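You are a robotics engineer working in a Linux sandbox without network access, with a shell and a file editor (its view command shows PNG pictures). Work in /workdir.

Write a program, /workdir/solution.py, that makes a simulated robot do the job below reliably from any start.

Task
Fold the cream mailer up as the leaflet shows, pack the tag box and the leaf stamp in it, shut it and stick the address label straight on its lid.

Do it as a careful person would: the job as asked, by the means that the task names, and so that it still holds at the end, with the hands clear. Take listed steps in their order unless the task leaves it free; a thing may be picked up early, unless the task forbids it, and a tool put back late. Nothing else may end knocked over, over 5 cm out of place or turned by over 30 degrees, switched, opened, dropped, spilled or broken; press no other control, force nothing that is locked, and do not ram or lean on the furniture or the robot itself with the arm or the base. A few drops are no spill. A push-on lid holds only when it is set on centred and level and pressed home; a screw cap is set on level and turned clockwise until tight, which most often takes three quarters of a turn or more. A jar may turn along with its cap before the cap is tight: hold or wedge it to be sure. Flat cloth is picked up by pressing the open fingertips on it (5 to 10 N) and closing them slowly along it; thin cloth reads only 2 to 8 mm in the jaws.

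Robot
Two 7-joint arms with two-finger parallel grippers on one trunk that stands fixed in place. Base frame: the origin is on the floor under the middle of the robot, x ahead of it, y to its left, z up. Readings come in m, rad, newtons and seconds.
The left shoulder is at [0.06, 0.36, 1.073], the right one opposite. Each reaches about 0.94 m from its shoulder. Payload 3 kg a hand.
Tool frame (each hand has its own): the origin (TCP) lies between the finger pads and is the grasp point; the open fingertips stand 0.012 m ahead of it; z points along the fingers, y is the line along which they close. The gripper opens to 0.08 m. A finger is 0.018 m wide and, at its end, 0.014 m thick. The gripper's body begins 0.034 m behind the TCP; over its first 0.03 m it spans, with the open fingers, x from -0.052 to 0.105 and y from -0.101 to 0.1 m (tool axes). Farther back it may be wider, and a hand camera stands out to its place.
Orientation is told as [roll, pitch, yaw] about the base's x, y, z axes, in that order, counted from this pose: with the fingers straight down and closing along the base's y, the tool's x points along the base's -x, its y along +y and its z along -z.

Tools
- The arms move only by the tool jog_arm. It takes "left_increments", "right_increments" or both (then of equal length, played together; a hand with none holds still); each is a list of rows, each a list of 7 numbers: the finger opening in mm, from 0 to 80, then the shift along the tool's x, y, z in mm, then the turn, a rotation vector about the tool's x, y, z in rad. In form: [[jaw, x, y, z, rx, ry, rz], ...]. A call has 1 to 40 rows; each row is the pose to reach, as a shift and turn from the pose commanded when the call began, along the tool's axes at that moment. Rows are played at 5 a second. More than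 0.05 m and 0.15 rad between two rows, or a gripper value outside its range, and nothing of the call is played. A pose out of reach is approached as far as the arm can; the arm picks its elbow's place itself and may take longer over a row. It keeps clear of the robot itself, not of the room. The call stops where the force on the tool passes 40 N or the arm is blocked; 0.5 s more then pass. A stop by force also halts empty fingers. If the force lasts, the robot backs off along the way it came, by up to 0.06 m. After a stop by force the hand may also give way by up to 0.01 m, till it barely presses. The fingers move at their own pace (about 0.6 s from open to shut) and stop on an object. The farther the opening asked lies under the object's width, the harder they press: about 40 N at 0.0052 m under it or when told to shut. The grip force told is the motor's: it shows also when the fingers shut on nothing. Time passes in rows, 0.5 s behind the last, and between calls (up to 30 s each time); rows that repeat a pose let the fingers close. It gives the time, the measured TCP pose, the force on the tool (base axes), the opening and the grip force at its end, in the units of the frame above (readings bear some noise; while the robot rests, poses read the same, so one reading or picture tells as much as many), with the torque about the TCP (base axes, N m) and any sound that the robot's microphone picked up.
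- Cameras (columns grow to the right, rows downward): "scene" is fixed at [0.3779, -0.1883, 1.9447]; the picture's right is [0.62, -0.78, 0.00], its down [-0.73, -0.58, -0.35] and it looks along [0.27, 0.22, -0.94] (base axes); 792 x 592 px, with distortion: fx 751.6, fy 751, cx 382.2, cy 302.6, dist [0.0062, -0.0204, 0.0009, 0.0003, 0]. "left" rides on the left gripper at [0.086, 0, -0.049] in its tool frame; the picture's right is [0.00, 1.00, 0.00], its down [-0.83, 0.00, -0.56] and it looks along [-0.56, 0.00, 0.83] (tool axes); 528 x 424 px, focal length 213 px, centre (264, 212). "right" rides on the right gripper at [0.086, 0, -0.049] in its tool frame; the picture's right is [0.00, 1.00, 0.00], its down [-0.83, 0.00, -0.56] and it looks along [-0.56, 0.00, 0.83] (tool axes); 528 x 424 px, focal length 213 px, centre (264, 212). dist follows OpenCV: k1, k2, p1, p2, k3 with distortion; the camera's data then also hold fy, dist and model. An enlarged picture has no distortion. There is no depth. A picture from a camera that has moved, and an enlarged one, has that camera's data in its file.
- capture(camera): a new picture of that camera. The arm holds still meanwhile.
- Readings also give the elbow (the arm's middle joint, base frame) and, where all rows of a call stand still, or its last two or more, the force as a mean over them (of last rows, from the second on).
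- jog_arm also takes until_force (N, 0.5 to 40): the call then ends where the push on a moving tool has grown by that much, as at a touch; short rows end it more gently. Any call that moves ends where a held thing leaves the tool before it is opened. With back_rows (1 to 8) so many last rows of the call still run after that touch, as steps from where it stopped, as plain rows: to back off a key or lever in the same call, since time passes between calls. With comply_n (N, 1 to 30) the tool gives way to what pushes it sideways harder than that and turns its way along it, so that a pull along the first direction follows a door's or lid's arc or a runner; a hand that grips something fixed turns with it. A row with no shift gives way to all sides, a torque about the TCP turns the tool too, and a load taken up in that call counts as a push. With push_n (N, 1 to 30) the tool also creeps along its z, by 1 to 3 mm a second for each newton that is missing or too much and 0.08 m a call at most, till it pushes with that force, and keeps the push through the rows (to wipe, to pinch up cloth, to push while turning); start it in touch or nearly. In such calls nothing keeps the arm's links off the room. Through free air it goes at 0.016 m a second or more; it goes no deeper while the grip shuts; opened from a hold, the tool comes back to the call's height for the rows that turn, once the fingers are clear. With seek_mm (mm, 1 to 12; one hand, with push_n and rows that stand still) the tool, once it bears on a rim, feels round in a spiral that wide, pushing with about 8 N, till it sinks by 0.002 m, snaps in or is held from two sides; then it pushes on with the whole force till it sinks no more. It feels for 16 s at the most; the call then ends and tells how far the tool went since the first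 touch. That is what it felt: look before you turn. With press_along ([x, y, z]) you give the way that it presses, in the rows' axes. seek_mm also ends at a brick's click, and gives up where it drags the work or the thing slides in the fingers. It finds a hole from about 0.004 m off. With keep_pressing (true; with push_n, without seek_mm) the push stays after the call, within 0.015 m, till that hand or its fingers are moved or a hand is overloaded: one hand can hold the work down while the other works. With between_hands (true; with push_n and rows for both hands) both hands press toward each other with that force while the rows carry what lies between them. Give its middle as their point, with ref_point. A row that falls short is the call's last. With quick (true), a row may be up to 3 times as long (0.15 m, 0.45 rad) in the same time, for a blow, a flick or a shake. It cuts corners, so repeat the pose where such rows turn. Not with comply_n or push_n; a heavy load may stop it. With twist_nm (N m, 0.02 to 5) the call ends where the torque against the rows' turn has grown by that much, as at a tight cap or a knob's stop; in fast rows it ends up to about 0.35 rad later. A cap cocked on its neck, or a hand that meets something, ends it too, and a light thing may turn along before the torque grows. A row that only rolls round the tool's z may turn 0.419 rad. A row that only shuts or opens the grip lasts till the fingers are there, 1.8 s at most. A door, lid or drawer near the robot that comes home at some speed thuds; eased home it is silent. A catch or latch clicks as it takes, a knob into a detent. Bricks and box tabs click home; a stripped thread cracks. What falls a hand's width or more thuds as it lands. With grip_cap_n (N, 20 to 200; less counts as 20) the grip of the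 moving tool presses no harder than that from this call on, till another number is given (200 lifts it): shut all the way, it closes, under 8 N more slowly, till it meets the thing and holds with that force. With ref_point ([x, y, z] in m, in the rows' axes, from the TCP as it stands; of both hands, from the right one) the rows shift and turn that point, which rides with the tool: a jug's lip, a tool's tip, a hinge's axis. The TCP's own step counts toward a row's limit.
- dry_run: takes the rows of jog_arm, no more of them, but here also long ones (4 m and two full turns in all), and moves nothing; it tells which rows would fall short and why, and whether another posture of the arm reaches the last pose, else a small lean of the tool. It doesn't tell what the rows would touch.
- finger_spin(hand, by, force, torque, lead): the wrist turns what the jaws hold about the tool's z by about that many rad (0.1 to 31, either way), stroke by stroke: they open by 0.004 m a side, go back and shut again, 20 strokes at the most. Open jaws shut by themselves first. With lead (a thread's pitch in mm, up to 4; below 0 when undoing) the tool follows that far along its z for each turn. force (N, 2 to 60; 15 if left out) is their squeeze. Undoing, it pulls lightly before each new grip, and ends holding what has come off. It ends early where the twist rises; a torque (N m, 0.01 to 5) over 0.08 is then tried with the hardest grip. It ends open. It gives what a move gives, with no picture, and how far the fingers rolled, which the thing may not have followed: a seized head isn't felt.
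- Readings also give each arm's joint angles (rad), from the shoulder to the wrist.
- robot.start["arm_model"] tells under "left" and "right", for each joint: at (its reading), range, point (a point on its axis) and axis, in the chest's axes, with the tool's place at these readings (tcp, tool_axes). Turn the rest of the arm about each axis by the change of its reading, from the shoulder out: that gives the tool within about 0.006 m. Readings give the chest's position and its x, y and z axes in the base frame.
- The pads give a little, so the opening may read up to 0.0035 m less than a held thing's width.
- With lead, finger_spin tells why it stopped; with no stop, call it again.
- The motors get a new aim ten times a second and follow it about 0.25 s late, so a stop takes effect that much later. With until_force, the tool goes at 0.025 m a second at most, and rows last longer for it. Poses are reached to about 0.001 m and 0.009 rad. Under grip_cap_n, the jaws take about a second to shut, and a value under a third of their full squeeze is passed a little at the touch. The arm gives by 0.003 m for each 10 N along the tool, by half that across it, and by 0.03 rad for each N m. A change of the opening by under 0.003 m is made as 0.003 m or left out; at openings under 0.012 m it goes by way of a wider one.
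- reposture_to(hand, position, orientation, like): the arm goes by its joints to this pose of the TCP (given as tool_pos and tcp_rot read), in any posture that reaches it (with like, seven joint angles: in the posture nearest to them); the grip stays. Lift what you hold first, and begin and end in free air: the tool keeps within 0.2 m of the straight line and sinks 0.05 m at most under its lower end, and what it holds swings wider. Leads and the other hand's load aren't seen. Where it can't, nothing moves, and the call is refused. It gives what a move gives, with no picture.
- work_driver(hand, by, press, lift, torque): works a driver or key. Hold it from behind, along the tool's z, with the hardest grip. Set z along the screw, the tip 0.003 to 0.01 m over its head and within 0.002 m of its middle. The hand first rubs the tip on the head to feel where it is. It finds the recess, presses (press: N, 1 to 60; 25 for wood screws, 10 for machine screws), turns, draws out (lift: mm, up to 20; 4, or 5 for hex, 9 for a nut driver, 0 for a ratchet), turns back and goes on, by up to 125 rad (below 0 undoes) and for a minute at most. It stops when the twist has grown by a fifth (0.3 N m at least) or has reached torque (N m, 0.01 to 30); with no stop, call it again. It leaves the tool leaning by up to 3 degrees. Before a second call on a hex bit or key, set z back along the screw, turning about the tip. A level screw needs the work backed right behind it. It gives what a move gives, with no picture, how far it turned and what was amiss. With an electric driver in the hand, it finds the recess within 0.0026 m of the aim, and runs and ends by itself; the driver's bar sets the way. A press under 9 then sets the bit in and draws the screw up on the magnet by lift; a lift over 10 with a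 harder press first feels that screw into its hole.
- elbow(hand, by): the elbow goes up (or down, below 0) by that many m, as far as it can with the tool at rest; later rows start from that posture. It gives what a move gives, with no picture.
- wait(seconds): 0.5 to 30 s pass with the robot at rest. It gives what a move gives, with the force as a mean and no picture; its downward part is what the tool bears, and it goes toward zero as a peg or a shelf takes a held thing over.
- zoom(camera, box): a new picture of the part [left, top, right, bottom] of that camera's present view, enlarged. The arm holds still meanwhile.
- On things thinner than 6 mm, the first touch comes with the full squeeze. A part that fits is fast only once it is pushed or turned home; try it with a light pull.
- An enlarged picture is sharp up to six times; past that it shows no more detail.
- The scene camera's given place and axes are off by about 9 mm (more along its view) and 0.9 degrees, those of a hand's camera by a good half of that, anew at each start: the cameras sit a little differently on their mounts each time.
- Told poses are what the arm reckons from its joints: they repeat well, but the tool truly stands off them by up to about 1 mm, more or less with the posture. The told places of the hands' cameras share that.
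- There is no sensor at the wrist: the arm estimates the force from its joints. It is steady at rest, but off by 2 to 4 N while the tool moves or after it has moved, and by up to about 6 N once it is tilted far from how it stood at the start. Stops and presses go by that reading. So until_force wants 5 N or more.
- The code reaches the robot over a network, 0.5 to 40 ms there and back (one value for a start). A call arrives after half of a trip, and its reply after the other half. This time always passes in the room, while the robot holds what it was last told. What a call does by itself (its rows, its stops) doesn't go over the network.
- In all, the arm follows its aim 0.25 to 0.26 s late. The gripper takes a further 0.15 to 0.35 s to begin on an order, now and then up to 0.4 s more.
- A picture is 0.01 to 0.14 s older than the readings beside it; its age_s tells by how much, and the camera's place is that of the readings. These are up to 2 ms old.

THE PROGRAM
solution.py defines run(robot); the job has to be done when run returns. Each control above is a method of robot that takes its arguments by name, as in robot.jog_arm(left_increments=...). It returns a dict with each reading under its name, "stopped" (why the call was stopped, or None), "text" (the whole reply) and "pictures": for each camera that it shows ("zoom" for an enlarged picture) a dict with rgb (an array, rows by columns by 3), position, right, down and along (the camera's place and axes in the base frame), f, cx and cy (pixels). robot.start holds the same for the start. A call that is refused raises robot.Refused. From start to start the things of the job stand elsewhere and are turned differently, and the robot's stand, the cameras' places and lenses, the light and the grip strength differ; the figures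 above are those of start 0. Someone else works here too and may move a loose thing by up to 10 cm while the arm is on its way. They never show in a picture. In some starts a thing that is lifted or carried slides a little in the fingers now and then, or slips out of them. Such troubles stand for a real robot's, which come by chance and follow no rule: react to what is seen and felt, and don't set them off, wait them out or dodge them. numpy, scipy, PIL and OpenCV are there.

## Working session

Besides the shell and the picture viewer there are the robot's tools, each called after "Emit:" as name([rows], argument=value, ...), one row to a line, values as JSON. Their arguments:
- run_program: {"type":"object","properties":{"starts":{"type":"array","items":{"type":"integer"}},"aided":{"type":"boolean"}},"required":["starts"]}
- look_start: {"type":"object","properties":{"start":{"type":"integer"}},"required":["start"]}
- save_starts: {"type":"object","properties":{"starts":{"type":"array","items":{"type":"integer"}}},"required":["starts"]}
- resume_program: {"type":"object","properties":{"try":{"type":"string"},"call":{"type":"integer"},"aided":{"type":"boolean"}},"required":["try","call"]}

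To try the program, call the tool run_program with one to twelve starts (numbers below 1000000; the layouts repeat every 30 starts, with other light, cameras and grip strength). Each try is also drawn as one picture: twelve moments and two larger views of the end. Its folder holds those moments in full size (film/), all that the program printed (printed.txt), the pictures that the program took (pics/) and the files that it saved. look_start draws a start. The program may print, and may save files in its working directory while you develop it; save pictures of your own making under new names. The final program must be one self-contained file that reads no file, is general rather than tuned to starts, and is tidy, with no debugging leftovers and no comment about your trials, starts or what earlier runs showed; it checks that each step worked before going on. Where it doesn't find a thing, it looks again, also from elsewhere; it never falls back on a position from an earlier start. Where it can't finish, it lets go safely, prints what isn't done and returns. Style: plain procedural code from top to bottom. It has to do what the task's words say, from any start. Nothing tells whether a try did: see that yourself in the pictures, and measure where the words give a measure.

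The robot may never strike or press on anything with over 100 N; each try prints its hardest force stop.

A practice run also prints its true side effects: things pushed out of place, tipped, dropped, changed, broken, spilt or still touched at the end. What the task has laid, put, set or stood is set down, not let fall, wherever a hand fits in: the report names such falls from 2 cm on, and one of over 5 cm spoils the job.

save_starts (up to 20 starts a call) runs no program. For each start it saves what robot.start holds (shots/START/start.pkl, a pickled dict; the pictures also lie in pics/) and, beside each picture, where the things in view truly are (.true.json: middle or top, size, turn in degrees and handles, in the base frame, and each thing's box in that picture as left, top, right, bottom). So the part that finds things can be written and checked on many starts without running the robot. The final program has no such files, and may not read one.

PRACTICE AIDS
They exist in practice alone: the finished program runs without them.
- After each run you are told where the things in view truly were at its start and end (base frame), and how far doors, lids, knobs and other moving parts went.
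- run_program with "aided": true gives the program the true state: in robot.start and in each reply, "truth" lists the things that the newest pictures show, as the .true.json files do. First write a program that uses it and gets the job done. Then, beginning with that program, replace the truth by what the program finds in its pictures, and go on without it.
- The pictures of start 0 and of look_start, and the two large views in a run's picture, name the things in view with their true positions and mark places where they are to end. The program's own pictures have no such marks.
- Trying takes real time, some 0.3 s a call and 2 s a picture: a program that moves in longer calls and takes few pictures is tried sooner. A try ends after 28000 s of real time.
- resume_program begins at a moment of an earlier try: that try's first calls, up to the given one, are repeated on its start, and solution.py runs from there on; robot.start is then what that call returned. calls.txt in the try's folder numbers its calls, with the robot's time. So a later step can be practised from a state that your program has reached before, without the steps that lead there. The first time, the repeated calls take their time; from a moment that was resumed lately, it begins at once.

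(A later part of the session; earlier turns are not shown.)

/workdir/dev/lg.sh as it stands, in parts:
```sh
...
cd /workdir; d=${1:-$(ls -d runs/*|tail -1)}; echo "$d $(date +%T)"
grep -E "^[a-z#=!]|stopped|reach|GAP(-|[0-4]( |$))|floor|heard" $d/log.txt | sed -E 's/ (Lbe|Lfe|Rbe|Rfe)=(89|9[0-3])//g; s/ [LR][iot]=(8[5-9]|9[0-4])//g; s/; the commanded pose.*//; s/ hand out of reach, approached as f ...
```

```bash
cd /workdir; cp solution.py v/solution_057.py; for f in motion model see fold; do cp dev/$f.py dev/${f}_057.py; done; grep -E "VISION FAIL|!! TROUBLE|hanging|laid|MOVED" runs/057_start*/log.txt | sed 's/runs\/057_start//; s/\/log.txt//' | cut -c1-170
```

```text
102:look#25 r share 0.97 ('back ear', -1)=92 err[-4.7 -0.4  0.8] true 90 VISION FAIL
102:look#26 r share 0.94 ('inner', -1)=1 err[-4.8  0.3  0.6] true -0 VISION FAIL
102:look#30 l share 0.85 front=79 ('front ear', 1)=-1 ('front ear', -1)=-20 err[-0.5 -1.5 -0.7] true 88 true -13 true -13 VISION FAIL
102:look#38 r share 0.90  err[-5.1  1.6  1.5]  VISION FAIL
102:hanging [ -1.2 -16.1 116. ] -0.1 0.9
102:laid [ -0.7 -21.   61.9] -1.0 0.98
103:look#26 l share 0.96 front=87 ('front ear', 1)=0 ('front ear', -1)=-20 err[ 0.4 -0.7  0.6] true 84 true -1 true -1 VISION FAIL
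103:hanging [  0.2 -14.9 116.6] 2.2 0.96
103:laid [  0.7 -20.   62.1] 0.5 0.99
106:look#24 l share 0.95 front=89 ('front ear', 1)=-12 ('front ear', -1)=-20 err[ 0.  -0.1 -0.1] true 87 true -12 true -12 VISION FAIL
106:!! TROUBLE a side wall does not lock
107:look#30 l share 0.88 front=77 ('front ear', 1)=0 ('front ear', -1)=-20 err[-0.8 -0.3  0.1] true 87 true -13 true -13 VISION FAIL
107:hanging [ -2.6 -15.1 114.3] 1.2 0.99
107:laid [ -3.  -16.5  64.3] -0.1 1.0
115:look#32 l share 0.83 front=77 ('front ear', 1)=-3 ('front ear', -1)=-20 err[ 0.2 -0.9 -0.2] true 88 true -13 true -13 VISION FAIL
115:look#43 r share 0.63  err[-6.  -0.1 -0.2]  VISION FAIL
115:hanging [ -0.7 -14.  115. ] 0.8 0.96
115:laid [ -0.1 -17.9  62.1] -0.9 1.0
116:look#31 l share 0.86 front=74 ('front ear', 1)=-1 ('front ear', -1)=-20 err[-1.9  0.2 -0.5] true 86 true -10 true -10 VISION FAIL
116:hanging [  0.6 -13.4 115.7] 0.6 0.95
116:laid [  1.2 -18.9  61.6] 0.1 0.99
117:look#28 l share 0.81 front=89 ('front ear', 1)=-5 ('front ear', -1)=105 err[ 0.4 -0.2  0.3] true 88 true -13 true -13 VISION FAIL
117:hanging [ -0.1 -13.6 115. ] 1.3 0.93
117:laid [  1.  -17.3  62.6] 0.3 1.0
119:!! TROUBLE a flap (('inner', -1)) does not come up
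119:!! TROUBLE a flap (('inner', -1)) does not come up
90:look#42 l share 0.85 tuck=8 err[-1.   1.  -0.7] true -0 VISION FAIL
90:look#48 l share 0.87 lid=88 err[ 0.1  1.6 -0.4] true -1 VISION FAIL
90:hanging [  2.  -11.4 116.6] -1.8 0.94
90:laid [  0.4 -18.   61.9] 0.3 0.98
93:look#32 l share 0.91 front=89 ('front ear', 1)=-11 ('front ear', -1)=-20 err[-0.6 -0.1 -0.1] true 86 true -11 true -11 VISION FAIL
93:hanging [  0.2 -14.3 115.5] 0.9 0.95
93:laid [  0.5 -17.5  61.4] -0.2 0.99
97:hanging [  1.8 -16.  112.3] 1.9 0.92
97:laid [  2.9 -19.5  60.9] 0.4 0.99
99:look#29 l share 0.89 front=76 ('front ear', 1)=-2 ('front ear', -1)=56 err[-2.4 -0.7 -0.8] true 87 true -13 true -13 VISION FAIL
99:hanging [  0.4 -15.3 116.6] 1.0 0.96
99:laid [  1.4 -20.1  62.4] 0.5 1.0
```

```bash
cd /workdir && awk '/== crease its left/{p=1} p' runs/057_start119/log.txt | cut -c1-200 | head -120
```

```text
== crease its left side
  t142 L[ 84 170 150] j69.8 R[ -20 -105  150] j60.1
  t144 R[-20 -29 150] j60.1
  t145 R[-20 -29  20] j60.1
  t147 R[-20 -29  18] e[0.4 0.3 9. ] F[-3 -6 17] j60.1
  t148 L[ 84 166 125] j69.8 (rF[-2 -5 16])
look#18 l share 0.97 ('back ear', 1)=0 err[-0.1 -1.3  0.1] true 0
  t151 L[ 84 128  19] F[0 2 4] (rF[-3 -6 17])
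  t152 L[ 84 127  17] (rF[-3 -6 17])
  t154 L[ 84 128  15] e[ 0.1 -0.4  2.5] F[-1  2  9] (rF[-2 -6 17])
  t154 L[ 83 128  21] (rF[-2 -5 17])
  t156 L[ 83 170  17] F[2 2 4] (rF[-3 -6 18])
  t157 L[ 84 163  14] (rF[-2 -6 17])
  t159 L[ 85 158  13] e[0.5 2.5 0. ] F[2 6 3] (rF[-3 -6 17])
   floor 0.5 height 0.3 slack -1.97
  t162 L[ 84 112  68] e[ 0.4 -0.1  2. ] F[1 3 6] (rF[-2 -5 17])
# hold d[0.1 0.3] dyaw -0.4 z0 tilt 0 Lbe=82
  t166 L[ 84 156  88] (rF[-3 -7 17])
  t168 L[ 84 166 125] j70.1 (rF[-3 -6 17])
look#19 l share 0.96 ('back ear', 1)=43 err[ 0.4 -0.7  0.1] true 43
  t170 L[ 84 169  22] F[1 0 5] (rF[-2 -5 17])
  t174 L[84 70 28] F[-1  1  4] (rF[-2 -5 16])
# hold d[0.6 1.6] dyaw -0.1 z0 tilt 0 Lbe=154
  t187 L[ 83 136  82] (rF[-1 -4 16])
  t188 L[ 60 189 121] j70.1 (rF[-2 -5 17])
look#20 l share 0.98 ('back ear', 1)=93 err[-0.3 -1.4  0.1] true 92
  t190 L[-20 237 125] F[ 1 -2  3] j70.1 (rF[-2 -5 16])
look#21 l share 0.94 ('inner', 1)=0 err[-0.1 -1.3  0.1] true -0
  t193 L[-20 198  19] (rF[-2 -4 17])
  t194 L[-20 199  17] (rF[-1 -5 17])
  t196 L[-20 199  15] e[-0.3 -0.2  2.6] F[-1  1 11] (rF[-1 -5 16])
  t197 L[-21 199  20] (rF[-2 -5 16])
  t198 L[-21 241  17] F[1 1 4] (rF[-2 -6 17])
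  t200 L[-20 234  14] (rF[-2 -5 16])
  t201 L[-20 231  13] e[-0.3  4.6  0.2] F[ 1 12  2] (rF[-3 -7 17])
   floor 0.6 height 0.8 slack 0.12
  t204 L[-20 185  72] e[0.3 1.8 4.2] F[-2  5 11] (rF[-2 -6 16])
# hold d[ 0.  -0.7] dyaw 0.2 z0 tilt 0 Lbe=92 Li=72 Lt=5
  t212 L[-20 226  90] (rF[-3 -7 17])
  t214 L[-20 237 125] j70.1 (rF[-3 -6 16])
look#22 l share 0.93 ('inner', 1)=40 err[ 0.7 -1.  -0.2] true 40
  t215 R[-24 -27  26] j60.1
== crease its right side
  t219 R[  83 -171  149] j70.1 L[-20 105 150] F[1 3 3] j60.1
  t221 L[-20  29 150] j60.1
  t224 L[-20  29  19] F[1 2 5] j60.1
  t225 L[-20  29  17] e[ 0.3 -0.2  8.9] F[-7  1 29] j60.1
  t226 L[-20  29  18] e[ 0.3 -0.2  5.8] F[-5  1 22] j60.1
  t227 R[  83 -167  125] j70.1 (lF[-5  1 21])
  t228 R[  84 -166  126] j70.1 (lF[-5  1 22])
look#23 r share 0.97 ('back ear', -1)=3 err[-2.1 -0.1  0. ] true 0
  t230 R[  83 -128   19] (lF[-4  1 22])
  t231 R[  83 -128   17] (lF[-5  1 22])
  t233 R[  84 -128   15] e[-0.3  0.2  2.2] F[-2 -3  4] (lF[-4  1 22])
  t234 R[  83 -128   21] (lF[-4  1 21])
  t236 R[  84 -170   16] (lF[-5  1 23])
  t238 R[  83 -163   13] (lF[-4  1 21])
  t240 R[  84 -157   13] e[ 0.5 -1.7  0.2] F[-2 -6  2] (lF[-4  1 21])
   floor 0.2 height 1.1 slack -2.76
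  t243 R[  85 -112   67] e[ 1.  -1.1  1.8] F[ 2 -3  4] (lF[-3  1 21])
# hold d[3.2 1.1] dyaw 0.3 z0 tilt 0 Lbe=92 Rbe=79
  t246 R[  83 -155   88] (lF[-4  3 21])
  t248 R[  84 -166  124] j69.8 (lF[-3  2 21])
look#24 r share 0.94 ('back ear', -1)=41 err[-2.3 -0.3  0.3] true 42
  t250 R[  84 -169   21] (lF[-3  1 21])
  t255 R[ 84 -70  28] (lF[-3  2 21])
# hold d[2.3 0.2] dyaw -0.3 z0 tilt 0 Lbe=92 Rbe=153
  t268 R[  84 -137   83] (lF[-3  2 21])
  t269 R[  61 -190  120] j70.4 (lF[-2  2 20])
look#25 r share 0.91 ('back ear', -1)=93 err[-1.9 -0.3  0.1] true 91
  t272 R[ -20 -237  126] j70.4 (lF[-1  0 19])
look#26 r share 0.93 ('inner', -1)=0 err[-2.3  0.4  0.4] true -0
  t274 R[ -20 -199   19] (lF[-1 -1 20])
  t275 R[ -20 -199   17] (lF[-1  0 20])
  t277 R[ -20 -199   15] e[0.  0.1 2.4] F[-3 -3  5] (lF[-1  0 20])
  t278 R[ -20 -199   20] (lF[-1  0 19])
  t279 R[ -20 -240   21] e[0.3 1.2 4.3] F[-4  0 10] (lF[ 0  0 19])
  t281 R[ -20 -240   20] e[ 0.5 -5.6  6.5] F[ -9 -14  18] (lF[ 0  0 19])
  t282 R[ -18 -239   20] e[  1.6 -12.7  14.1] F[-3 -2  5] (lF[0 1 7]) stopped in row 6 (right hand): force 42 N
  t284 L[-15  28  18] e[2.8 1.3 5.8] F[ 4  3 21] j60.1 (rF[-3 -1  4])
   floor 0.4 height 8.0 slack 7.86
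  t287 R[ -21 -191   67] (lF[ 4  2 21])
# hold d[ 2.3 -0.4] dyaw -0.4 z0 tilt 0 Lbe=92 Li=40
  t294 R[ -21 -226   89] (lF[ 3  3 20])
  t296 R[ -21 -238  124] j70.4 (lF[ 3  3 21])
look#27 r share 0.92 ('inner', -1)=0 err[-2.   0.5  0.3] true -0
  t299 R[ -20 -241   21] e[-0.1 -0.1  4.6] F[-4 -3 14] (lF[ 4  3 20])
  t300 R[ -20 -241   21] e[ 0.1 -6.8  6.7] F[ -9 -17  22] (lF[ 4  3 20])
  t302 R[ -19 -240   21] e[  1.4 -14.1  14.8] F[-5 -1  8] j9.9 (lF[0 1 7]) stopped in row 4 (right hand): force 43 N
  t303 L[-16  28  18] e[2.5 1.7 5.8] F[ 3  6 20] j59.8 (rF[-2  0  6])
   floor 0.25 height 8.15 slack 10.19
  t306 R[ -21 -194   66] (lF[ 3  5 20])
# hold d[ 2.  -1.5] dyaw -0.3 z0 tilt 0 Lbe=92 Li=40
  t314 R[ -21 -227   89] (lF[ 2  6 22])
  t315 R[ -21 -239  124] e[-1.1 -1.7 -1.2] j69.8 (lF[ 3  5 21])
  t316 R[ -20 -237  125] j69.8 (lF[ 2  5 21])
look#28 r share 0.94 ('inner', -1)=0 err[-2.1  0.5  0.4] true -0
  t319 R[ -19 -241   21] e[ 0.6 -0.2  4.8] j4.0 stopped in row 7 (right hand): force 40 N
  t320 L[-16  29  18] e[2.1 1.3 5.8] F[ 1  1 18] j60.1
  t322 R[ -19 -237   20] e[ 1.  -3.5  6.6] F[ -6 -10  15] j1.2 (lF[ 2  1 17])
  t324 R[ -18 -235   21] e[  2.2 -11.   14.6] F[-3  0  5] j2.5 (lF[0 2 7]) stopped in row 7 (right hand): force 40 N
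  t325 L[-15  30  18] e[2.9 2.1 5.8] F[ 3  4 21] j60.1 (rF[-3  0  4])
   floor 0.1 height 8.4 slack 4.56
  t328 R[ -21 -189   65] e[-1.3 -1.3 -1. ] (lF[ 3  4 21])
# hold d[ 2.1 -0.5] dyaw -0.4 z0 tilt 0 Lbe=92 Li=40
  t336 R[ -20 -228   89] e[-0.4 -1.2 -0.6] (lF[ 3  5 20])
  t337 R[ -21 -239  124] e[-0.7 -1.9 -1.2] j69.8 (lF[ 3  4 20])
  t338 R[ -20 -237  124] j69.8 (lF[ 2  4 21])
look#29 r share 0.93 ('inner', -1)=0 err[-2.5  0.4  0.4] true -0
  t341 R[ -20 -241   21] e[0.1 0.1 4.7] F[-4 -3 12] (lF[ 3  4 20])
  t342 R[ -18 -238   21] e[ 1.6 -4.3  7.4] j5.9 (lF[0 2 8]) stopped in row 5 (right hand): force 40 N
  t344 L[-15  30  18] e[2.7 2.  5.8] F[ 2  5 21] j60.1
  t346 R[ -18 -237   21] e[  2.4 -13.   15.8] j2.2 (lF[0 2 7]) stopped in row 13 (right hand): force 42 N
  t348 L[-14  30  18] e[3.2 2.6 5.9] F[ 6  5 19] j60.1
   floor -0.05 height 8.85 slack 5.51
  t351 R[ -20 -189   65] (lF[ 3  4 20])
# hold d[ 1.4 -2.3] dyaw -0.5 z0 tilt 0 Lbe=92 Rbe=91
  t358 R[ -21 -227   89] (lF[ 3  4 21])
  t360 R[ -20 -238  124] e[-0.3 -1.2 -1. ] j70.4 (lF[ 3  4 21])
  t361 R[ -20 -237  125] j70.4 (lF[ 3  4 21])
```

```bash
cd /workdir && grep -E "^find|mounts|==" runs/057_start119/log.txt | head -24 | cut -c1-200; echo; grep -E "^find" runs/057_start106/log.txt | head -3 | cut -c1-200;  awk '/== raise the back/{p=1} p' runs/057_start106/log.txt | cut -c1-220 | head -110
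```

```text
== find the blank
find#1 True share 0.98 [650. 304.] 29.5 [ 0.2  4.5 -0.5] None
== slide it within reach
find#2 True share 0.97 [647.6 301.9] 29.6 [-2.8  3.8 -0.3] [574.  231.2 740. ]
find#3 True share 0.99 [535.2 209.1] 16.3 [-4.   3.4 -0.2] [574.  231.2 740. ]
find#4 True share 0.99 [613.  225.5] 13.4 [-3.   4.3 -0.2] [574.  231.2 740. ]
find#5 True share 0.99 [554.  222.4] 8.4 [-3.4  4.  -0.2] [574.  231.2 740. ]
find#6 True share 0.98 [594.3 227.3] 7.1 [-3.2  4.7 -0.3] [574.  231.2 740. ]
find#7 True share 0.99 [562.1 227.1] 4.7 [-3.5  4.4 -0.2] [574.  231.2 740. ]
find#8 True share 0.98 [584.7 228.7] 4.0 [-4.   5.1 -0.3] [574.  231.2 740. ]
find#9 True share 0.98 [567.1 229.5] 2.9 [-4.6  5.8 -0.5] [574.  231.2 740. ]
== measure it
find#13 True share 0.99 [567.  229.5] 2.9 [-4.7  5.7 -0.1] [574.  231.2 740. ]
find#17 True share 0.99 [572.2 218.7] 2.5 [-0.1 -5.3 -0.5] [574.  231.2 740. ]
mounts {1: array([-2.7,  3. ,  1.5,  0.1, -0.2, -0.6]), -1: array([ 4.1, -0.8, -3.8, -0.2,  0.3, -0.8])} share 0.98 [-2.1  0.1  0.3]
== crease its left side
== crease its right side
find#32 True share 0.93 [570.8 218.7] 3.4 [-0.2 -0.3  0.3] [574.  231.2 740. ]
find#33 True share 0.96 [565.  227.4] 3.1 [-1.  -0.6  0.1] [574.  231.2 740. ]
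find#34 True share 0.96 [583.5 222. ] 3.0 [-0.5  0.   0.2] [574.  231.2 740. ]
find#35 True share 0.95 [584.2 221.4] 2.9 [-0.9 -0.5  0.2] [574.  231.2 740. ]
find#36 True share 0.97 [581.1 224.1] 1.7 [-0.9 -0.8  0.2] [574.  231.2 740. ]
find#44 True share 0.97 [580.1 221.1] 1.8 [-0.9 -0.9  0.2] [574.  231.2 740. ]

find#1 True share 0.93 [570.5 315.6] -0.7 [-2.4 -3.5  0.3] None
find#2 True share 0.98 [572.1 315.3] -0.7 [-0.8 -3.8  0.2] [528.5 272.7 740. ]
find#3 True share 0.99 [532.8 270.2] 2.1 [-1.3 -4.7  0.3] [528.5 272.7 740. ]
== raise the back wall and lock the left side
  t358 L[-20 150 200] j69.5
  t360 R[-59 -86 120] j41.8
  t361 R[-59 -61  52] j41.8
  t362 R[-59 -61  52] j2.7
look#29 l share 0.92 back=0 err[-2.3  1.1 -0.2] true 0
  t366 L[125  90 130] j33.5
  t368 L[124  90 130] j33.5 left hand out of reach, approached as far as the arm can: row 1
  t369 L[124  90 130] j33.5
  t370 L[92 90 43] j33.5
  t371 L[92 90 43] j2.6
  t372 L[92 90 43] F[-2  0 -4] j2.6 left hand out of reach, approached as far as the arm can: row 1
  t376 L[42 90 52] j2.6
# hold d[ 1.3 -1.1] dyaw 0.5 z1 tilt 0 B=57 F=90 Lbe=89 Lfe=90 Li=40 Rbe=90 Rfe=90
  t380 L[42 90 51] j33.7
  t383 L[76 91 51] F[-2  1 -3] j33.7
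  t384 L[76 90 51] F[-2  1 -4] j2.6
  t386 L[76 90 51] j2.6 left hand out of reach, approached as far as the arm can: row 1
  t389 L[18 90 35] j2.6
# hold d[ 1.3 -1.1] dyaw 0.5 z1 tilt 0 B=89 F=90 Lbe=90 Lfe=90 Li=40 Rbe=90 Rfe=90
  t394 R[-57 -62  52] j27.9
  t395 R[-57 -90 106] j27.9
  t397 R[  30 -207  195] j63.8
  t399 R[ 61 -86 158] j63.8
  t400 R[ 61 -86 158] j2.7
  t402 R[ 61 -86 158] e[ 0.4 -0.2 10.7] F[-1 -2 16] j2.6
  t403 L[18 90 35] j33.7 (rF[ 0 -2 16])
  t404 L[-3 90 97] j33.7 (rF[ 1 -2 16])
  t406 L[-31 150 160] j69.5 (rF[ 1 -2 18])
  t407 L[-31 150 160] j69.5 (rF[ 1 -3 17]) left hand out of reach, approached as far as the arm can: row 1
look#30 l share 0.94  err[-0.4  0.8  0.3] 
  t410 L[ -6 179  46] j69.5 (rF[ 0 -3 18])
  t412 L[ -7 179  46] j2.6 (rF[ 0 -3 18])
  t413 L[ -7 179  46] j2.6 (rF[-1 -3 17]) left hand out of reach, approached as far as the arm can: row 1
  t416 L[ -6  90 114] j2.6 (rF[ 1 -3 17])
# hold d[ 0.4 -0.8] dyaw -0.3 z1 tilt 1 F=87 Lbe=90 Lfe=89 Li=19 Lo=85 Lt=-2 Rbe=90 lid=7
  t422 L[ -6  90 114] j60.2 (rF[ 1 -2 17])
  t424 L[ -6 134 147] j70.0 (rF[ 2 -1 16])
  t426 L[ -5 227  95] j70.0 (rF[ 0 -2 16])
  t429 L[-6 86 75] F[-2  1  4] j70.0 (rF[ 1 -2 15])
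  t431 L[-6 78 47] j35.2 (rF[ 1 -2 15])
  t433 L[-5 88 39] e[ 1.  -2.4  2.5] j14.6 stopped in row 6 (left hand): the held thing left the tool; the commanded pose is now the measured one
  t435 R[ 63 -87 157] e[ 2.1  0.3 10.2] F[-1 -1 18] j2.6
  t435 L[-5 88 39] e[ 0.9 -2.1  1.7] F[-2 -3  6] j14.3 (rF[-1  0 18])
  t436 L[-5 89 33] e[ 0.7 -1.7  1.5] F[-2 -2  4] j14.3 (rF[-1 -1 19])
  t438 L[-6 90 32] j9.4 (rF[-1 -1 19])
  t439 L[-6 90 32] j8.8 (rF[-1 -1 19])
  t441 L[-6 90 31] e[-0.1 -0.   9. ] F[-8  1 25] j9.0 (rF[ 1  1 18])
  t442 L[-6 91 31] e[ 0.1  0.1 11.7] F[-10   0  33] j9.0 (rF[ 1  0 18])
# hold d[-0.6  0.2] dyaw -0.3 z0 tilt 0 B=84 F=87 Lbe=90 Lfe=90 Li=115 Lo=90 Lt=65 lid=7
  t446 L[-5 90 31] e[ 0.5 -0.1 11.7] F[-2  1  5] j12.1 (rF[ 1 -1 20])
  t447 L[-5 90 30] e[ 0.7 -0.4 10.9] F[-8  0 32] j12.1 (rF[ 2  1 18])
  t448 L[-5 90 30] e[ 0.8 -0.  12.1] F[-9  0 34] j12.2 (rF[ 2  2 18])
# hold d[-0.6  0.2] dyaw -0.3 z0 tilt 0 B=83 F=87 Lbe=90 Lfe=90 Li=108 Lo=90 Lt=70 lid=8
  t452 L[-6 90 31] j15.5 (rF[ 0 -1 19])
  t454 L[-6 91 32] j8.8 (rF[ 0 -2 20])
  t455 L[-6 91 32] j8.8 (rF[ 0 -2 19])
  t458 L[-6 91 31] e[ 0.1  0.3 13.7] F[-12   0  35] j8.8 (rF[ 0  0 17])
# hold d[-0.6  0.2] dyaw -0.3 z0 tilt 0 B=83 F=87 Lbe=90 Lfe=90 Li=114 Lo=90 Lt=66 lid=8
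  t463 L[-5 90 31] e[ 0.6 -0.  13.5] j12.1 (rF[ 0 -1 17])
  t464 L[-5 90 30] e[ 1.1 -0.3 12.4] F[-4 -3 32] j12.2 (rF[ 1  1 17])
  t465 L[-5 90 30] e[ 1.2 -0.2 13.6] F[-7 -1 35] j12.2 (rF[ 1  3 17])
# hold d[0.4 1.2] dyaw -1.3 z0 tilt 0 B=83 F=87 Lbe=90 Lfe=90 Li=107 Lo=90 Lt=70 lid=8
  t469 L[-6 91 32] j15.3 (rF[ 0  0 18])
  t470 L[-7 91 32] j8.8 (rF[ 0  0 17])
  t471 L[-7 91 32] j8.8 (rF[ 0  0 18])
  t474 L[-5 92 31] e[ 1.   1.2 14.7] F[-5  0  5] j8.8 stopped in row 12 (left hand): force 41 N
  t475 R[ 63 -86 156] e[2.4 0.5 9.4] F[ 3  2 19] j2.7
# hold d[0.4 1.2] dyaw -1.3 z0 tilt 0 B=83 F=87 Lbe=90 Lfe=90 Li=115 Lo=90 Lt=65 lid=8
  t479 L[-6 91 31] j12.1 (rF[ 2  2 19])
  t482 L[-5 91 30] e[ 0.5  0.5 10.9] F[-8  0 33] j11.9 (rF[ 3  2 18])
# hold d[0.4 1.2] dyaw -1.3 z0 tilt 0 B=84 F=87 Lbe=90 Lfe=90 Li=108 Lo=90 Lt=70 lid=7
  t486 L[-7 90 31] j15.1 (rF[ 1 -1 18])
  t487 L[-7 91 32] F[-5  2  0] j9.0 (rF[ 1 -1 18])
  t488 L[-7 91 32] e[-1.3  0.3 -0.4] F[-5  2  0] j9.0 (rF[ 1 -1 18])
  t491 L[-7 91 31] e[-0.9  0.3 11.7] F[-14   1  35] j9.0 (rF[ 2  1 17])
# hold d[0.4 0.2] dyaw -1.3 z0 tilt 0 B=84 F=87 Lbe=90 Lfe=90 Li=112 Lo=90 Lt=67 lid=7
  t496 L[-6 91 31] e[-0.4  0.2 11.8] j12.1 (rF[ 1  0 18])
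  t497 L[-5 91 30] e[ 0.5  0.3 10.9] F[-9  0 32] j12.1 (rF[ 3  0 17])
# hold d[1.4 1.2] dyaw -1.3 z0 tilt 0 B=84 F=87 Lbe=90 Lfe=90 Li=108 Lo=90 Lt=70 lid=7
  t501 L[-7 90 31] j15.1 (rF[ 2 -1 17])
  t502 L[-7 91 31] F[-4  3  0] j9.4 (rF[ 2 -1 18])
  t503 L[-7 91 31] F[-4  3  0] j9.4 (rF[ 2 -1 18])
  t506 L[-6 91 30] e[-0.5  0.1 11.1] F[-14   2  32] j9.2 (rF[ 3 -2 18])
# hold d[1.4 0.2] dyaw -1.3 z0 tilt 0 B=84 F=87 Lbe=90 Lfe=90 Li=110 Lo=90 Lt=71 lid=7
  t510 L[-6 90 30] e[-0.3 -0.2 11.6] j12.2 (rF[ 2 -1 19])
  t512 L[-6 90 30] e[ 0.  -0.3 11. ] F[-11  -1  32] j12.1 (rF[ 2  0 18])
# hold d[1.4 0.2] dyaw -1.3 z0 tilt 0 B=84 F=87 Lbe=90 Lfe=90 Li=108 Lo=90 Lt=70 lid=7
  t516 L[ -6  90 146] j60.2 (rF[ 2 -3 17])
  t518 L[ -7 227  93] j70.2 (rF[ 1 -3 17])
  t522 L[-7 87 74] j70.2 (rF[ 0 -2 18])
  t523 L[-5 87 71] e[ 0.6  8.7 23.3] ea2.2 F[-2  2  6] j41.5 (rF[-1 -4  4]) stopped in row 6 (left hand): force 45 N
  t524 R[ 64 -88 156] e[ 2.8 -1.   9. ] F[ 0 -4 19] j2.7 (lF[-3  2  7])
  t526 L[-4 88 69] e[ 1.5 -2.6 32.4] ea2.1 j41.7 stopped in row 5 (left hand): force 49 N
  t527 R[ 63 -88 156] e[ 2.1 -1.   8.9] F[ 1 -4 19] j2.7
  t529 L[-3 92 69] e[ 2.6  1.1 37. ] ea2.4 j30.3 (rF[-3 -2  4]) stopped in row 5 (left hand): force 49 N
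  t530 R[ 64 -88 156] e[ 3.  -1.   9.1] F[-2 -6 18] j2.7
  t536 L[-4 93 70] e[-0.2  1.8  1.5] F[-1  2  6] j11.7 (rF[ 0 -7 19])
  t537 L[-4 93 70] e[-0.2  1.7  1.5] F[0 2 6] j11.7 (rF[ 0 -7 19])
  t539 L[-3 94 69] e[ 3.   3.6 47.5] ea2.2 j21.6 stopped in row 10 (left hand): force 44 N
  t540 R[ 64 -88 156] e[ 3.  -0.8  9. ] F[ 1 -6 18] j2.7
# hold d[ 2.4 -0.8] dyaw -0.3 z0 tilt 0 B=85 F=87 Lbe=91 Lfe=90 Li=66 Lo=34 Lt=59 lid=6
  t544 L[-3 94 70] j13.9 (rF[ 1 -6 18])
  t547 L[-3 98 67] e[ 3.4  7.6 43. ] ea2.3 F[-3  3  4] j13.4 (rF[-2 -4  4]) stopped in row 12 (left hand): force 41 N
  t548 R[ 63 -88 156] e[ 2.7 -1.   9. ] F[ 1 -7 19] j2.7 (lF[-3  3  4])
# hold d[ 2.4 -0.8] dyaw -0.3 z0 tilt 0 B=86 F=87 Lbe=88 Lfe=90 Li=61 Lo=28 Lt=66 lid=5
  t552 L[ -2 100  63] e[ 4.1 10.  31.2] ea2.3 F[-5  2  3] j13.3 (rF[ 2 -2  5]) stopped in row 6 (left hand): force 45 N
  t554 R[ 63 -88 156] e[ 2.4 -1.4  8.7] F[ 2 -6 19] j2.7 (lF[-4  3  3])
  t555 L[ -2 101  65] e[-0.2  0.4  1.9] F[-4  4  3] j11.1 (rF[ 2 -6 19])
  t556 L[ -2 101  65] e[-0.2  0.4  1.9] F[-4  4  3] j11.1 (rF[ 2 -6 19])
```

```bash
cd /workdir && for s in 116 93 117 102 90 107 97 103 99 115; do echo "--- $s $(grep -E '^find' runs/057_start$s/log.txt | tail -1 | sed 's/.*\] \[/[/')"; awk '/== raise the back/{p=1} /== pack the tag/{p=0} p' runs/057_start$s/log.txt | grep -E "^# hold|click|==" | sed -E 's/ (Lbe|Lfe|Rbe|Rfe)=(89|9[0-3])//g; s/# hold //; s/ z0 tilt 0//' | cut -c1-130 | sed -n '4,30p'; done
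```

```text
--- 116 [451.1 245.  740. ]
d[-2.1  0.1] dyaw -0.1 z2 tilt 1 F=87 Li=18 Lo=86 Lt=-3 lid=10
d[-3.1  1.1] dyaw -1.1 B=83 F=86 Li=111 Lo=90 Lt=69 lid=8
d[-2.1  1.1] dyaw -1.1 B=83 F=86 Li=107 Lo=90 Lt=70 lid=7
d[-1.1  1. ] dyaw -1.1 B=83 F=86 Li=112 Lo=90 Lt=68 lid=8
d[-1.1  1. ] dyaw -1.1 B=83 F=86 Li=108 Lo=90 Lt=70 lid=8
   heard: click, click
d[-1.1  1. ] dyaw -1.1 B=85 F=87 Li=94 Lo=90 Lt=87 lid=6
d[-1.1  1. ] dyaw -1.1 B=85 F=88 Li=90 Lo=90 Lt=90 lid=5
== lock the right side
d[ 0.2 -0.2] dyaw -0.0 z2 tilt 1 F=90 Li=90 Lo=90 Lt=89 Ri=18 Ro=85 Rt=-3
  t665 R[ -5 -90  28] e[ 1.3  0.7 15.5] F[-8 -9 30] j10.1 (lF[ 0  2 15]) heard: click, click
d[-0.8 -0.2] dyaw -0.3 F=90 Li=90 Lo=90 Lt=89 Ri=96 Ro=90 Rt=85
d[ 0.2 -0.2] dyaw -0.3 F=90 Li=90 Lo=90 Lt=89 Ri=91 Ro=90 Rt=89
--- 93 [474.8 135.  740. ]
d[0.6 0.9] dyaw 1.3 z2 tilt 1 F=87 Li=18 Lo=85 Lt=-3 lid=11
d[-0.4  0.8] dyaw 0.3 B=82 F=87 Li=115 Lo=90 Lt=65 lid=8
d[0.6 0.9] dyaw -0.7 B=83 F=87 Li=107 Lo=90 Lt=69 lid=7
d[1.6 1. ] dyaw 0.3 z1 tilt 0 B=83 F=87 Li=115 Lo=90 Lt=65 lid=8
d[1.6 1. ] dyaw 0.3 B=83 F=87 Li=108 Lo=90 Lt=70 lid=8
d[2.6 1.1] dyaw -0.7 B=83 F=87 Li=113 Lo=90 Lt=67 lid=8
d[2.6 1.1] dyaw -0.7 B=83 F=87 Li=107 Lo=90 Lt=70 lid=8
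d[2.6 1.1] dyaw -0.7 B=83 F=87 Li=107 Lo=90 Lt=73 lid=8
d[2.6 1.1] dyaw -0.7 B=83 F=87 Li=107 Lo=90 Lt=70 lid=8
   heard: click, click
d[2.7 0.1] dyaw -0.7 B=85 F=87 Li=99 Lo=90 Lt=81 lid=6
d[2.7 0.1] dyaw -0.7 B=85 F=88 Li=90 Lo=90 Lt=90 lid=5
== lock the right side
d[1.7 0.5] dyaw -0.6 z3 tilt 1 F=90 Li=90 Lo=90 Lt=89 Ri=18 Ro=84 Rt=-2
  t671 R[ -6 -90  29] e[-0.   0.5 12.5] F[-10 -10  33] j9.4 (lF[ 1  0 13]) heard: click, click
d[1.7 0.5] dyaw -0.9 F=90 Li=90 Lo=90 Lt=89 Ri=99 Ro=90 Rt=81
d[1.7 0.5] dyaw -0.6 F=90 Li=90 Lo=90 Lt=89 Ri=91 Ro=90 Rt=89
--- 117 [480.1 209.5 740. ]
d[-0.6  1.1] dyaw 0.2 z3 tilt 1 F=88 Li=17 Lo=86 Lt=-3 lid=9
d[-1.6  1.1] dyaw -0.8 B=83 F=88 Li=105 Lo=90 Lt=75 lid=8
d[-1.6  1.1] dyaw -0.8 B=83 F=88 Li=108 Lo=90 Lt=70 lid=8
   heard: click, click
d[-0.6  1.1] dyaw -0.8 B=84 F=88 Li=95 Lo=90 Lt=85 lid=7
d[-0.6  1.1] dyaw -0.8 B=85 F=88 Li=90 Lo=90 Lt=91 lid=6
== lock the right side
d[ 2.2 -1.2] dyaw -0.2 z2 tilt 1 F=90 Li=90 Lo=90 Lt=89 Ri=17 Ro=86 Rt=-3
  t577 R[ -5 -91  29] e[ 1.5 -0.6 12.6] F[-6 -8 26] j9.7 (lF[-1 -4 13]) heard: click, click
d[ 1.2 -1.2] dyaw -0.5 F=90 Li=90 Lo=90 Lt=89 Ri=98 Ro=90 Rt=83
d[ 2.2 -0.2] dyaw -0.2 F=90 Li=90 Lo=90 Lt=89 Ri=91 Ro=90 Rt=90
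--- 102 [486.4 185.2 740. ]
d[0.5 1. ] dyaw 0.5 z2 tilt 1 F=88 Li=19 Lo=84 Lt=-2 Rwg=2 lid=8
d[1.4 3.1] dyaw -0.5 B=84 F=88 Li=114 Lo=90 Lt=66 lid=7
d[1.4 2.1] dyaw -0.5 B=84 F=88 Li=108 Lo=90 Lt=70 lid=8
   heard: click, click
d[1.4 2.1] dyaw -1.5 B=86 F=88 Li=100 Lo=90 Lt=81 lid=5
d[2.4 2.1] dyaw -1.5 B=86 F=88 Li=90 Lo=90 Lt=91 lid=4
== lock the right side
d[0. 0.] dyaw 0.7 z2 tilt 1 F=90 Li=90 Lo=90 Lt=90 Rfe=94 Ri=18 Ro=85 Rt=-2
d[0. 0.] dyaw 0.4 F=90 Li=90 Lo=90 Lt=90 Ri=117 Ro=90 Rt=62
d[0. 0.] dyaw 0.7 F=90 Li=90 Lo=90 Lt=90 Ri=108 Ro=90 Rt=70
d[1.  0.1] dyaw 0.7 z1 tilt 0 F=90 Li=90 Lo=90 Lt=90 Ri=117 Ro=90 Rt=62
d[1.  0.1] dyaw 0.7 F=90 Li=90 Lo=90 Lt=90 Ri=108 Ro=90 Rt=70
  t627 R[ -6 -90  28] e[ 0.2  1.  15.2] F[ -5 -10  32] j9.5 (lF[ 3  1 11]) heard: click, click
d[0.9 1.1] dyaw 0.7 F=90 Li=90 Lo=90 Lt=89 Ri=99 Ro=90 Rt=81
d[0.9 1.1] dyaw 0.7 F=90 Li=90 Lo=90 Lt=89 Ri=91 Ro=90 Rt=90
--- 90 [578. 202. 740.]
d[-0.2 -0. ] dyaw 0.1 z2 tilt 1 F=88 Li=17 Lo=85 Lt=-2 lid=7
  t445 L[-5 91 29] e[ 1.4  0.2 13.9] F[-7  3 34] j9.4 (rF[-1  2 19]) heard: click, click
d[ 0.8 -0. ] dyaw -0.9 B=87 F=88 Li=100 Lo=90 Lt=81 lid=4
d[ 0.8 -0. ] dyaw -0.9 B=87 F=88 Li=90 Lo=90 Lt=90 lid=4
== lock the right side
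d[1.5 0. ] dyaw -0.2 z3 tilt 1 F=90 Li=90 Lo=90 Lt=89 Ri=17 Ro=85
d[2.5 0. ] dyaw 0.1 F=90 Li=90 Lo=90 Lt=89 Ri=117 Ro=90 Rt=63
d[2.5 0. ] dyaw 0.1 F=90 Li=90 Lo=90 Lt=89 Ri=107 Ro=90 Rt=70
  t533 R[ -4 -89  28] e[ 2.  1. 17.] F[-10  -8  32] j9.7 (lF[2 1 7]) heard: click, click
d[2.5 0. ] dyaw -0.2 F=89 Li=90 Lo=90 Lt=89 Ri=98 Ro=90 Rt=82
d[2.5 1. ] dyaw -0.2 F=90 Li=90 Lo=90 Lt=89 Ri=90 Ro=90 Rt=90
--- 107 [573.7 180.4 740. ]
d[-0.7  0.8] dyaw 0.5 z2 tilt 1 F=87 Li=17 Lo=85 Lt=-2 lid=9
d[-0.7 -0.2] dyaw -0.5 B=83 F=88 Li=114 Lo=90 Lt=66 lid=8
d[-0.7  0.8] dyaw -0.5 B=83 F=88 Li=108 Lo=90 Lt=70 lid=8
   heard: click, click
d[-0.7 -0.2] dyaw -0.5 B=84 F=88 Li=100 Lo=90 Lt=80 lid=7
d[-0.7 -0.2] dyaw -0.5 B=86 F=88 Li=90 Lo=90 Lt=90 lid=5
== lock the right side
d[ 0.5 -0.9] dyaw -0.3 z2 tilt 1 F=90 Li=91 Lo=90 Lt=88 Ri=17 Ro=85
  t596 R[ -5 -91  29] e[ 1.3 -0.2 15.1] F[-5 -7 31] j9.3 (lF[1 0 8]) heard: click, click
d[ 0.5 -0.9] dyaw -0.3 F=90 Li=91 Lo=90 Lt=88 Ri=100 Ro=90 Rt=81
d[0.5 0.1] dyaw -0.3 F=90 Li=91 Lo=90 Lt=88 Ri=91 Ro=90 Rt=90
--- 97 [577.6 229.1 740. ]
d[-1.4 -0.6] dyaw -0.5 z3 tilt 1 F=88 Li=18 Lo=85 Lt=-2 lid=9
d[-0.4  1.5] dyaw -1.5 B=83 F=88 Li=104 Lo=90 Lt=76 lid=7
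  t487 L[-5 91 29] e[ 1.4  0.5 12.2] F[-8  0 27] j12.5 (rF[ 0  0 19]) heard: click, click
d[-0.4  1.5] dyaw -1.5 B=84 F=88 Li=90 Lo=90 Lt=90 lid=6
== lock the right side
d[1.9 0.1] dyaw 0.0 z2 tilt 1 F=90 Li=90 Lo=90 Lt=89 Ri=19 Ro=84 Rt=-2
  t550 R[ -5 -89  29] e[ 1.5  1.6 15.8] F[ -7 -11  28] j9.6 (lF[ 1 -1  9]) heard: click, click
d[1.9 0.1] dyaw 0.0 F=90 Li=90 Lo=90 Lt=89 Ri=94 Ro=90 Rt=87
d[1.9 0.1] dyaw 0.3 F=90 Li=90 Lo=90 Lt=89 Ri=90 Ro=90 Rt=90
--- 103 [525. 282. 740.]
d[-0.3 -1. ] dyaw 0.6 z2 tilt 1 B=84 F=85 Li=18 Lo=85 Lt=-2 lid=7
d[-0.4 -0. ] dyaw -0.4 B=84 F=85 Li=105 Lo=90 Lt=75 lid=7
d[-0.4 -0. ] dyaw -0.4 B=83 F=85 Li=108 Lo=90 Lt=70 lid=8
   heard: click, click
d[-0.4 -0. ] dyaw -0.4 B=85 F=86 Li=100 Lo=90 Lt=80 lid=5
d[-0.5  1. ] dyaw -1.4 B=86 F=88 Li=90 Lo=90 Lt=90 lid=4
== lock the right side
d[0.9 0.5] dyaw 0.3 z2 tilt 1 F=90 Li=90 Lo=90 Lt=89 Ri=18 Ro=85 Rt=-2
d[0.9 0.5] dyaw 0.3 F=90 Li=90 Lo=90 Lt=89 Ri=114 Ro=90 Rt=66
d[0.9 0.5] dyaw 0.6 F=89 Li=90 Lo=90 Lt=89 Ri=107 Ro=90 Rt=70
  t564 R[ -5 -89  29] e[ 1.1  1.6 17.7] F[ -7 -11  31] j9.5 (lF[ 2 -1 11]) heard: click, click
d[0.9 0.5] dyaw 0.6 F=89 Li=90 Lo=90 Lt=89 Ri=98 Ro=90 Rt=82
d[0.8 1.5] dyaw 0.6 F=90 Li=90 Lo=90 Lt=89 Ri=91 Ro=90 Rt=89
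--- 99 [504.8 183.1 740. ]
d[-0.7  0.4] dyaw -0.2 z3 tilt 1 F=88 Li=18 Lo=85 Lt=-2 lid=8
   heard: click, click
d[-1.7  0.5] dyaw -0.2 B=85 F=88 Li=100 Lo=90 Lt=80 lid=6
d[-0.7  0.4] dyaw -0.2 B=86 F=88 Li=90 Lo=90 Lt=91 lid=4
== lock the right side
d[0.9 0.6] dyaw 0.0 z2 tilt 1 F=90 Li=90 Lo=90 Lt=89 Ri=18 Ro=85 Rt=-2
d[ 0.9 -0.4] dyaw -0.3 F=90 Li=90 Lo=90 Lt=89 Ri=116 Ro=90 Rt=64
d[0.9 0.6] dyaw 0.0 F=90 Li=90 Lo=90 Lt=89 Ri=107 Ro=90 Rt=70
  t584 R[ -5 -91  29] e[ 1.  -0.  15.3] F[-10  -9  35] j9.2 (lF[ 0 -2 11]) heard: click, click
d[ 0.9 -0.4] dyaw 0.0 F=90 Li=90 Lo=90 Lt=89 Ri=100 Ro=90 Rt=81
d[1.9 0.6] dyaw 0.0 F=90 Li=90 Lo=90 Lt=89 Ri=91 Ro=90 Rt=90
--- 115 [502.9 245.  740. ]
d[-0.2 -0.6] dyaw 0.8 z1 tilt 0 F=88 Li=18 Lo=85 Lt=-2 lid=6
  t541 L[-6 92 28] e[ 0.5  1.3 12.2] F[-8  2 33] j9.5 (rF[-3  1 22]) heard: click, click
d[-0.3  1.4] dyaw -0.2 B=86 F=88 Li=98 Lo=90 Lt=83 lid=5
d[-0.3  1.4] dyaw -1.2 B=86 F=88 Li=90 Lo=90 Lt=91 lid=4
== lock the right side
d[ 1.  -0.2] dyaw -0.2 z2 tilt 1 F=90 Li=90 Lo=90 Lt=90 Ri=19 Ro=84 Rt=-2
  t609 R[ -5 -89  29] e[ 0.8  1.1 15.4] F[ -8 -10  30] j9.7 (lF[ 3 -1  8]) heard: click, click
d[0.9 0.8] dyaw -0.2 F=90 Li=90 Lo=90 Lt=90 Ri=100 Ro=90 Rt=80
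d[0.9 0.8] dyaw -0.2 F=90 Li=90 Lo=90 Lt=90 Ri=91 Ro=90 Rt=90
```

```bash
cd /workdir && cat dev/arms.py; cat dev/mont.py; ls runs/057_start106/pics | tail -40; grep -n "zoom\|capture" runs/057_start106/calls.txt | tail -32
```

```text
# offline: reach, joint margins and arm distance over the whole job.  usage: arms.py x y packx packy swivel
import sys
src=open('/workdir/dev/stub.py').read().replace("run(r); regain(); print('ok')","").replace("def attempt(*a): _a(*a); print('   t',round(r.t))","")
exec(src); exec(open('/workdir/dev/kin.py').read())
import re as _re
ARM_MODEL=eval(_re.search(r"ARM_MODEL = (.*)",open('/workdir/dev/debug.py').read()).group(1))
dbg=open('/workdir/dev/debug.py').read(); exec(dbg[dbg.index('HAND_BOXES ='):dbg.index('def arm_text')])
x,y,px,py,sw=map(float,sys.argv[1:6]); rec=[]
def log(*a): pass
def trace(b):
    f=sys._getframe(1); names=[]
    while f: names.append((f.f_code.co_name,f.f_lineno)); f=f.f_back
    where=[n for n in names if n[0] not in ('play','move','move_both','travel','jaws','trace','attempt','run','<module>','take_hold','let_go','bear_down','lift_off','settle','press')]
    n=len(next(iter(b.values())))
    for k in sorted({n-1,*range(n-1,-1,-5)}): rec.append((where[0],{s:b[s][k] if s in b else state['aim'][s] for s in HAND}))
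_sv=survey
def survey():
    _sv(); state['place']=vec(x,y,TABLE); state['packing place']=vec(px,py,TABLE); state['board']=vec(px+100,py-300,BOARD_TOP); rec.clear()
r=R(); run(r)
state['arms']=ARM_MODEL; state['chest']=vec(0,0,1073),np.eye(3)
def ik(s,pose,sw):
    # wrist centre by fixed-point iteration: elbow on its circle at the given swivel
    S=vec(60,s*360,1073); z=pose[1][:,2]; top=pose[0]-207*z; E=S+300*W
    for _ in range(25):
        d=E-top; d=unit(d-(d@z)*z); Wc=top+88*d; D=np.linalg.norm(Wc-S); al=unit(Wc-S); out=s*unit(np.cross(W,al)); up=s*np.cross(al,out)
        a=(326.6**2-392.8**2+min(D,719)**2)/(2*min(D,719)); h=np.sqrt(max(326.6**2-a*a,0)); E=S+a*al+h*(cos(sw)*up+sin(sw)*out)
    fore=unit(Wc-E); q6=np.degrees(np.arctan2(fore@-d,fore@z))-12
    return S,E,Wc,top,pose[0]-100*z,D,q6
k=np.linspace(0,1,15)[:,None]; worst={}
for where,poses in rec:
    P={s:ik(s,poses[s],sw) for s in HAND}
    pts={s:np.vstack([a+k*(b-a) for a,b in ((P[s][1],P[s][2]),(P[s][2],P[s][3]),(P[s][3],P[s][4]))]) for s in HAND}
    d=np.linalg.norm(pts[1][:,None]-pts[-1][None],axis=2); d[38:,:]+=35; d[:,38:]+=35
    w=worst.setdefault(where,dict(arms=999,reach=0,gap=999))
    w['arms']=min(w['arms'],d.min()); w['reach']=max(w['reach'],P[1][5],P[-1][5])
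    if np.linalg.norm(poses[1][0]-poses[-1][0])<260: w['gap']=min(w['gap'],hand_gap(poses[1],poses[-1]))
print(sys.argv[1:],'; '.join(f"{w[0]}:{w[1]} "+' '.join(f'{n}={v[n]:.0f}' for n,bad in (('arms',v['arms']<205),('reach',v['reach']>690),('gap',v['gap']<10)) if bad) for w,v in worst.items() if v['arms']<205 or v['reach']>690 or v['gap']<10))
import sys,glob
from PIL import Image, ImageDraw
# usage: mont.py rundir cols width [numbers...]  -> v/a.png
run=sorted(glob.glob(f'/workdir/runs/{int(sys.argv[1]):03d}_*'))[0]; cols=int(sys.argv[2]); w=int(sys.argv[3])
fs=[f for f in sorted(glob.glob(run+'/pics/*.png')) if not f.split('/')[-1].startswith('000')]
a=sys.argv[4:]
if a and ':' in a[0]: fs=eval('fs['+a[0]+']')
elif a: fs=[f for f in fs if str(int(f.split('/')[-1].split('_')[0])) in a]
h=int(w*0.76); rows=(len(fs)+cols-1)//cols
W=Image.new('RGB',(w*cols,h*rows))
for i,f in enumerate(fs):
    im=Image.open(f).convert('RGB'); im.thumbnail((w,h),Image.LANCZOS) if im.width>w or im.height>h else None
    ImageDraw.Draw(im).text((3,3),f.split('/')[-1][:-4],fill=(255,0,0)); W.paste(im,((i%cols)*w,(i//cols)*h))
W.save('/workdir/v/a.png'); print(len(fs),W.size)
311_zoom.json
311_zoom.png
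316_zoom.json
316_zoom.png
322_zoom.json
322_zoom.png
328_zoom.json
328_zoom.png
335_zoom.json
335_zoom.png
339_zoom.json
339_zoom.png
346_zoom.json
346_zoom.png
350_zoom.json
350_zoom.png
356_zoom.json
356_zoom.png
361_zoom.json
361_zoom.png
377_zoom.json
377_zoom.png
382_zoom.json
382_zoom.png
390_zoom.json
390_zoom.png
396_zoom.json
396_zoom.png
410_left.json
410_left.png
411_zoom.json
411_zoom.png
413_left.json
413_left.png
414_zoom.json
414_zoom.png
418_left.json
418_left.png
419_zoom.json
419_zoom.png
204:204 330.6 s capture
205:205 330.6 s zoom
210:210 348.8 s zoom
213:213 353.3 s capture
214:214 353.3 s zoom
221:221 361.9 s capture
222:222 362.0 s zoom
231:231 379.1 s zoom
238:238 392.3 s zoom
249:249 406.9 s capture
250:250 406.9 s zoom
256:256 420.7 s zoom
271:271 444.6 s zoom
276:276 450.7 s zoom
282:282 460.7 s zoom
287:287 467.3 s zoom
294:294 477.9 s zoom
298:298 484.4 s zoom
304:304 493.4 s zoom
308:308 499.4 s zoom
314:314 508.1 s zoom
318:318 514.1 s zoom
333:333 543.0 s zoom
338:338 550.6 s zoom
346:346 563.6 s zoom
351:351 572.4 s zoom
365:365 596.4 s capture
366:366 596.4 s zoom
368:368 600.5 s capture
369:369 600.6 s zoom
372:372 605.8 s capture
373:373 605.8 s zoom
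```

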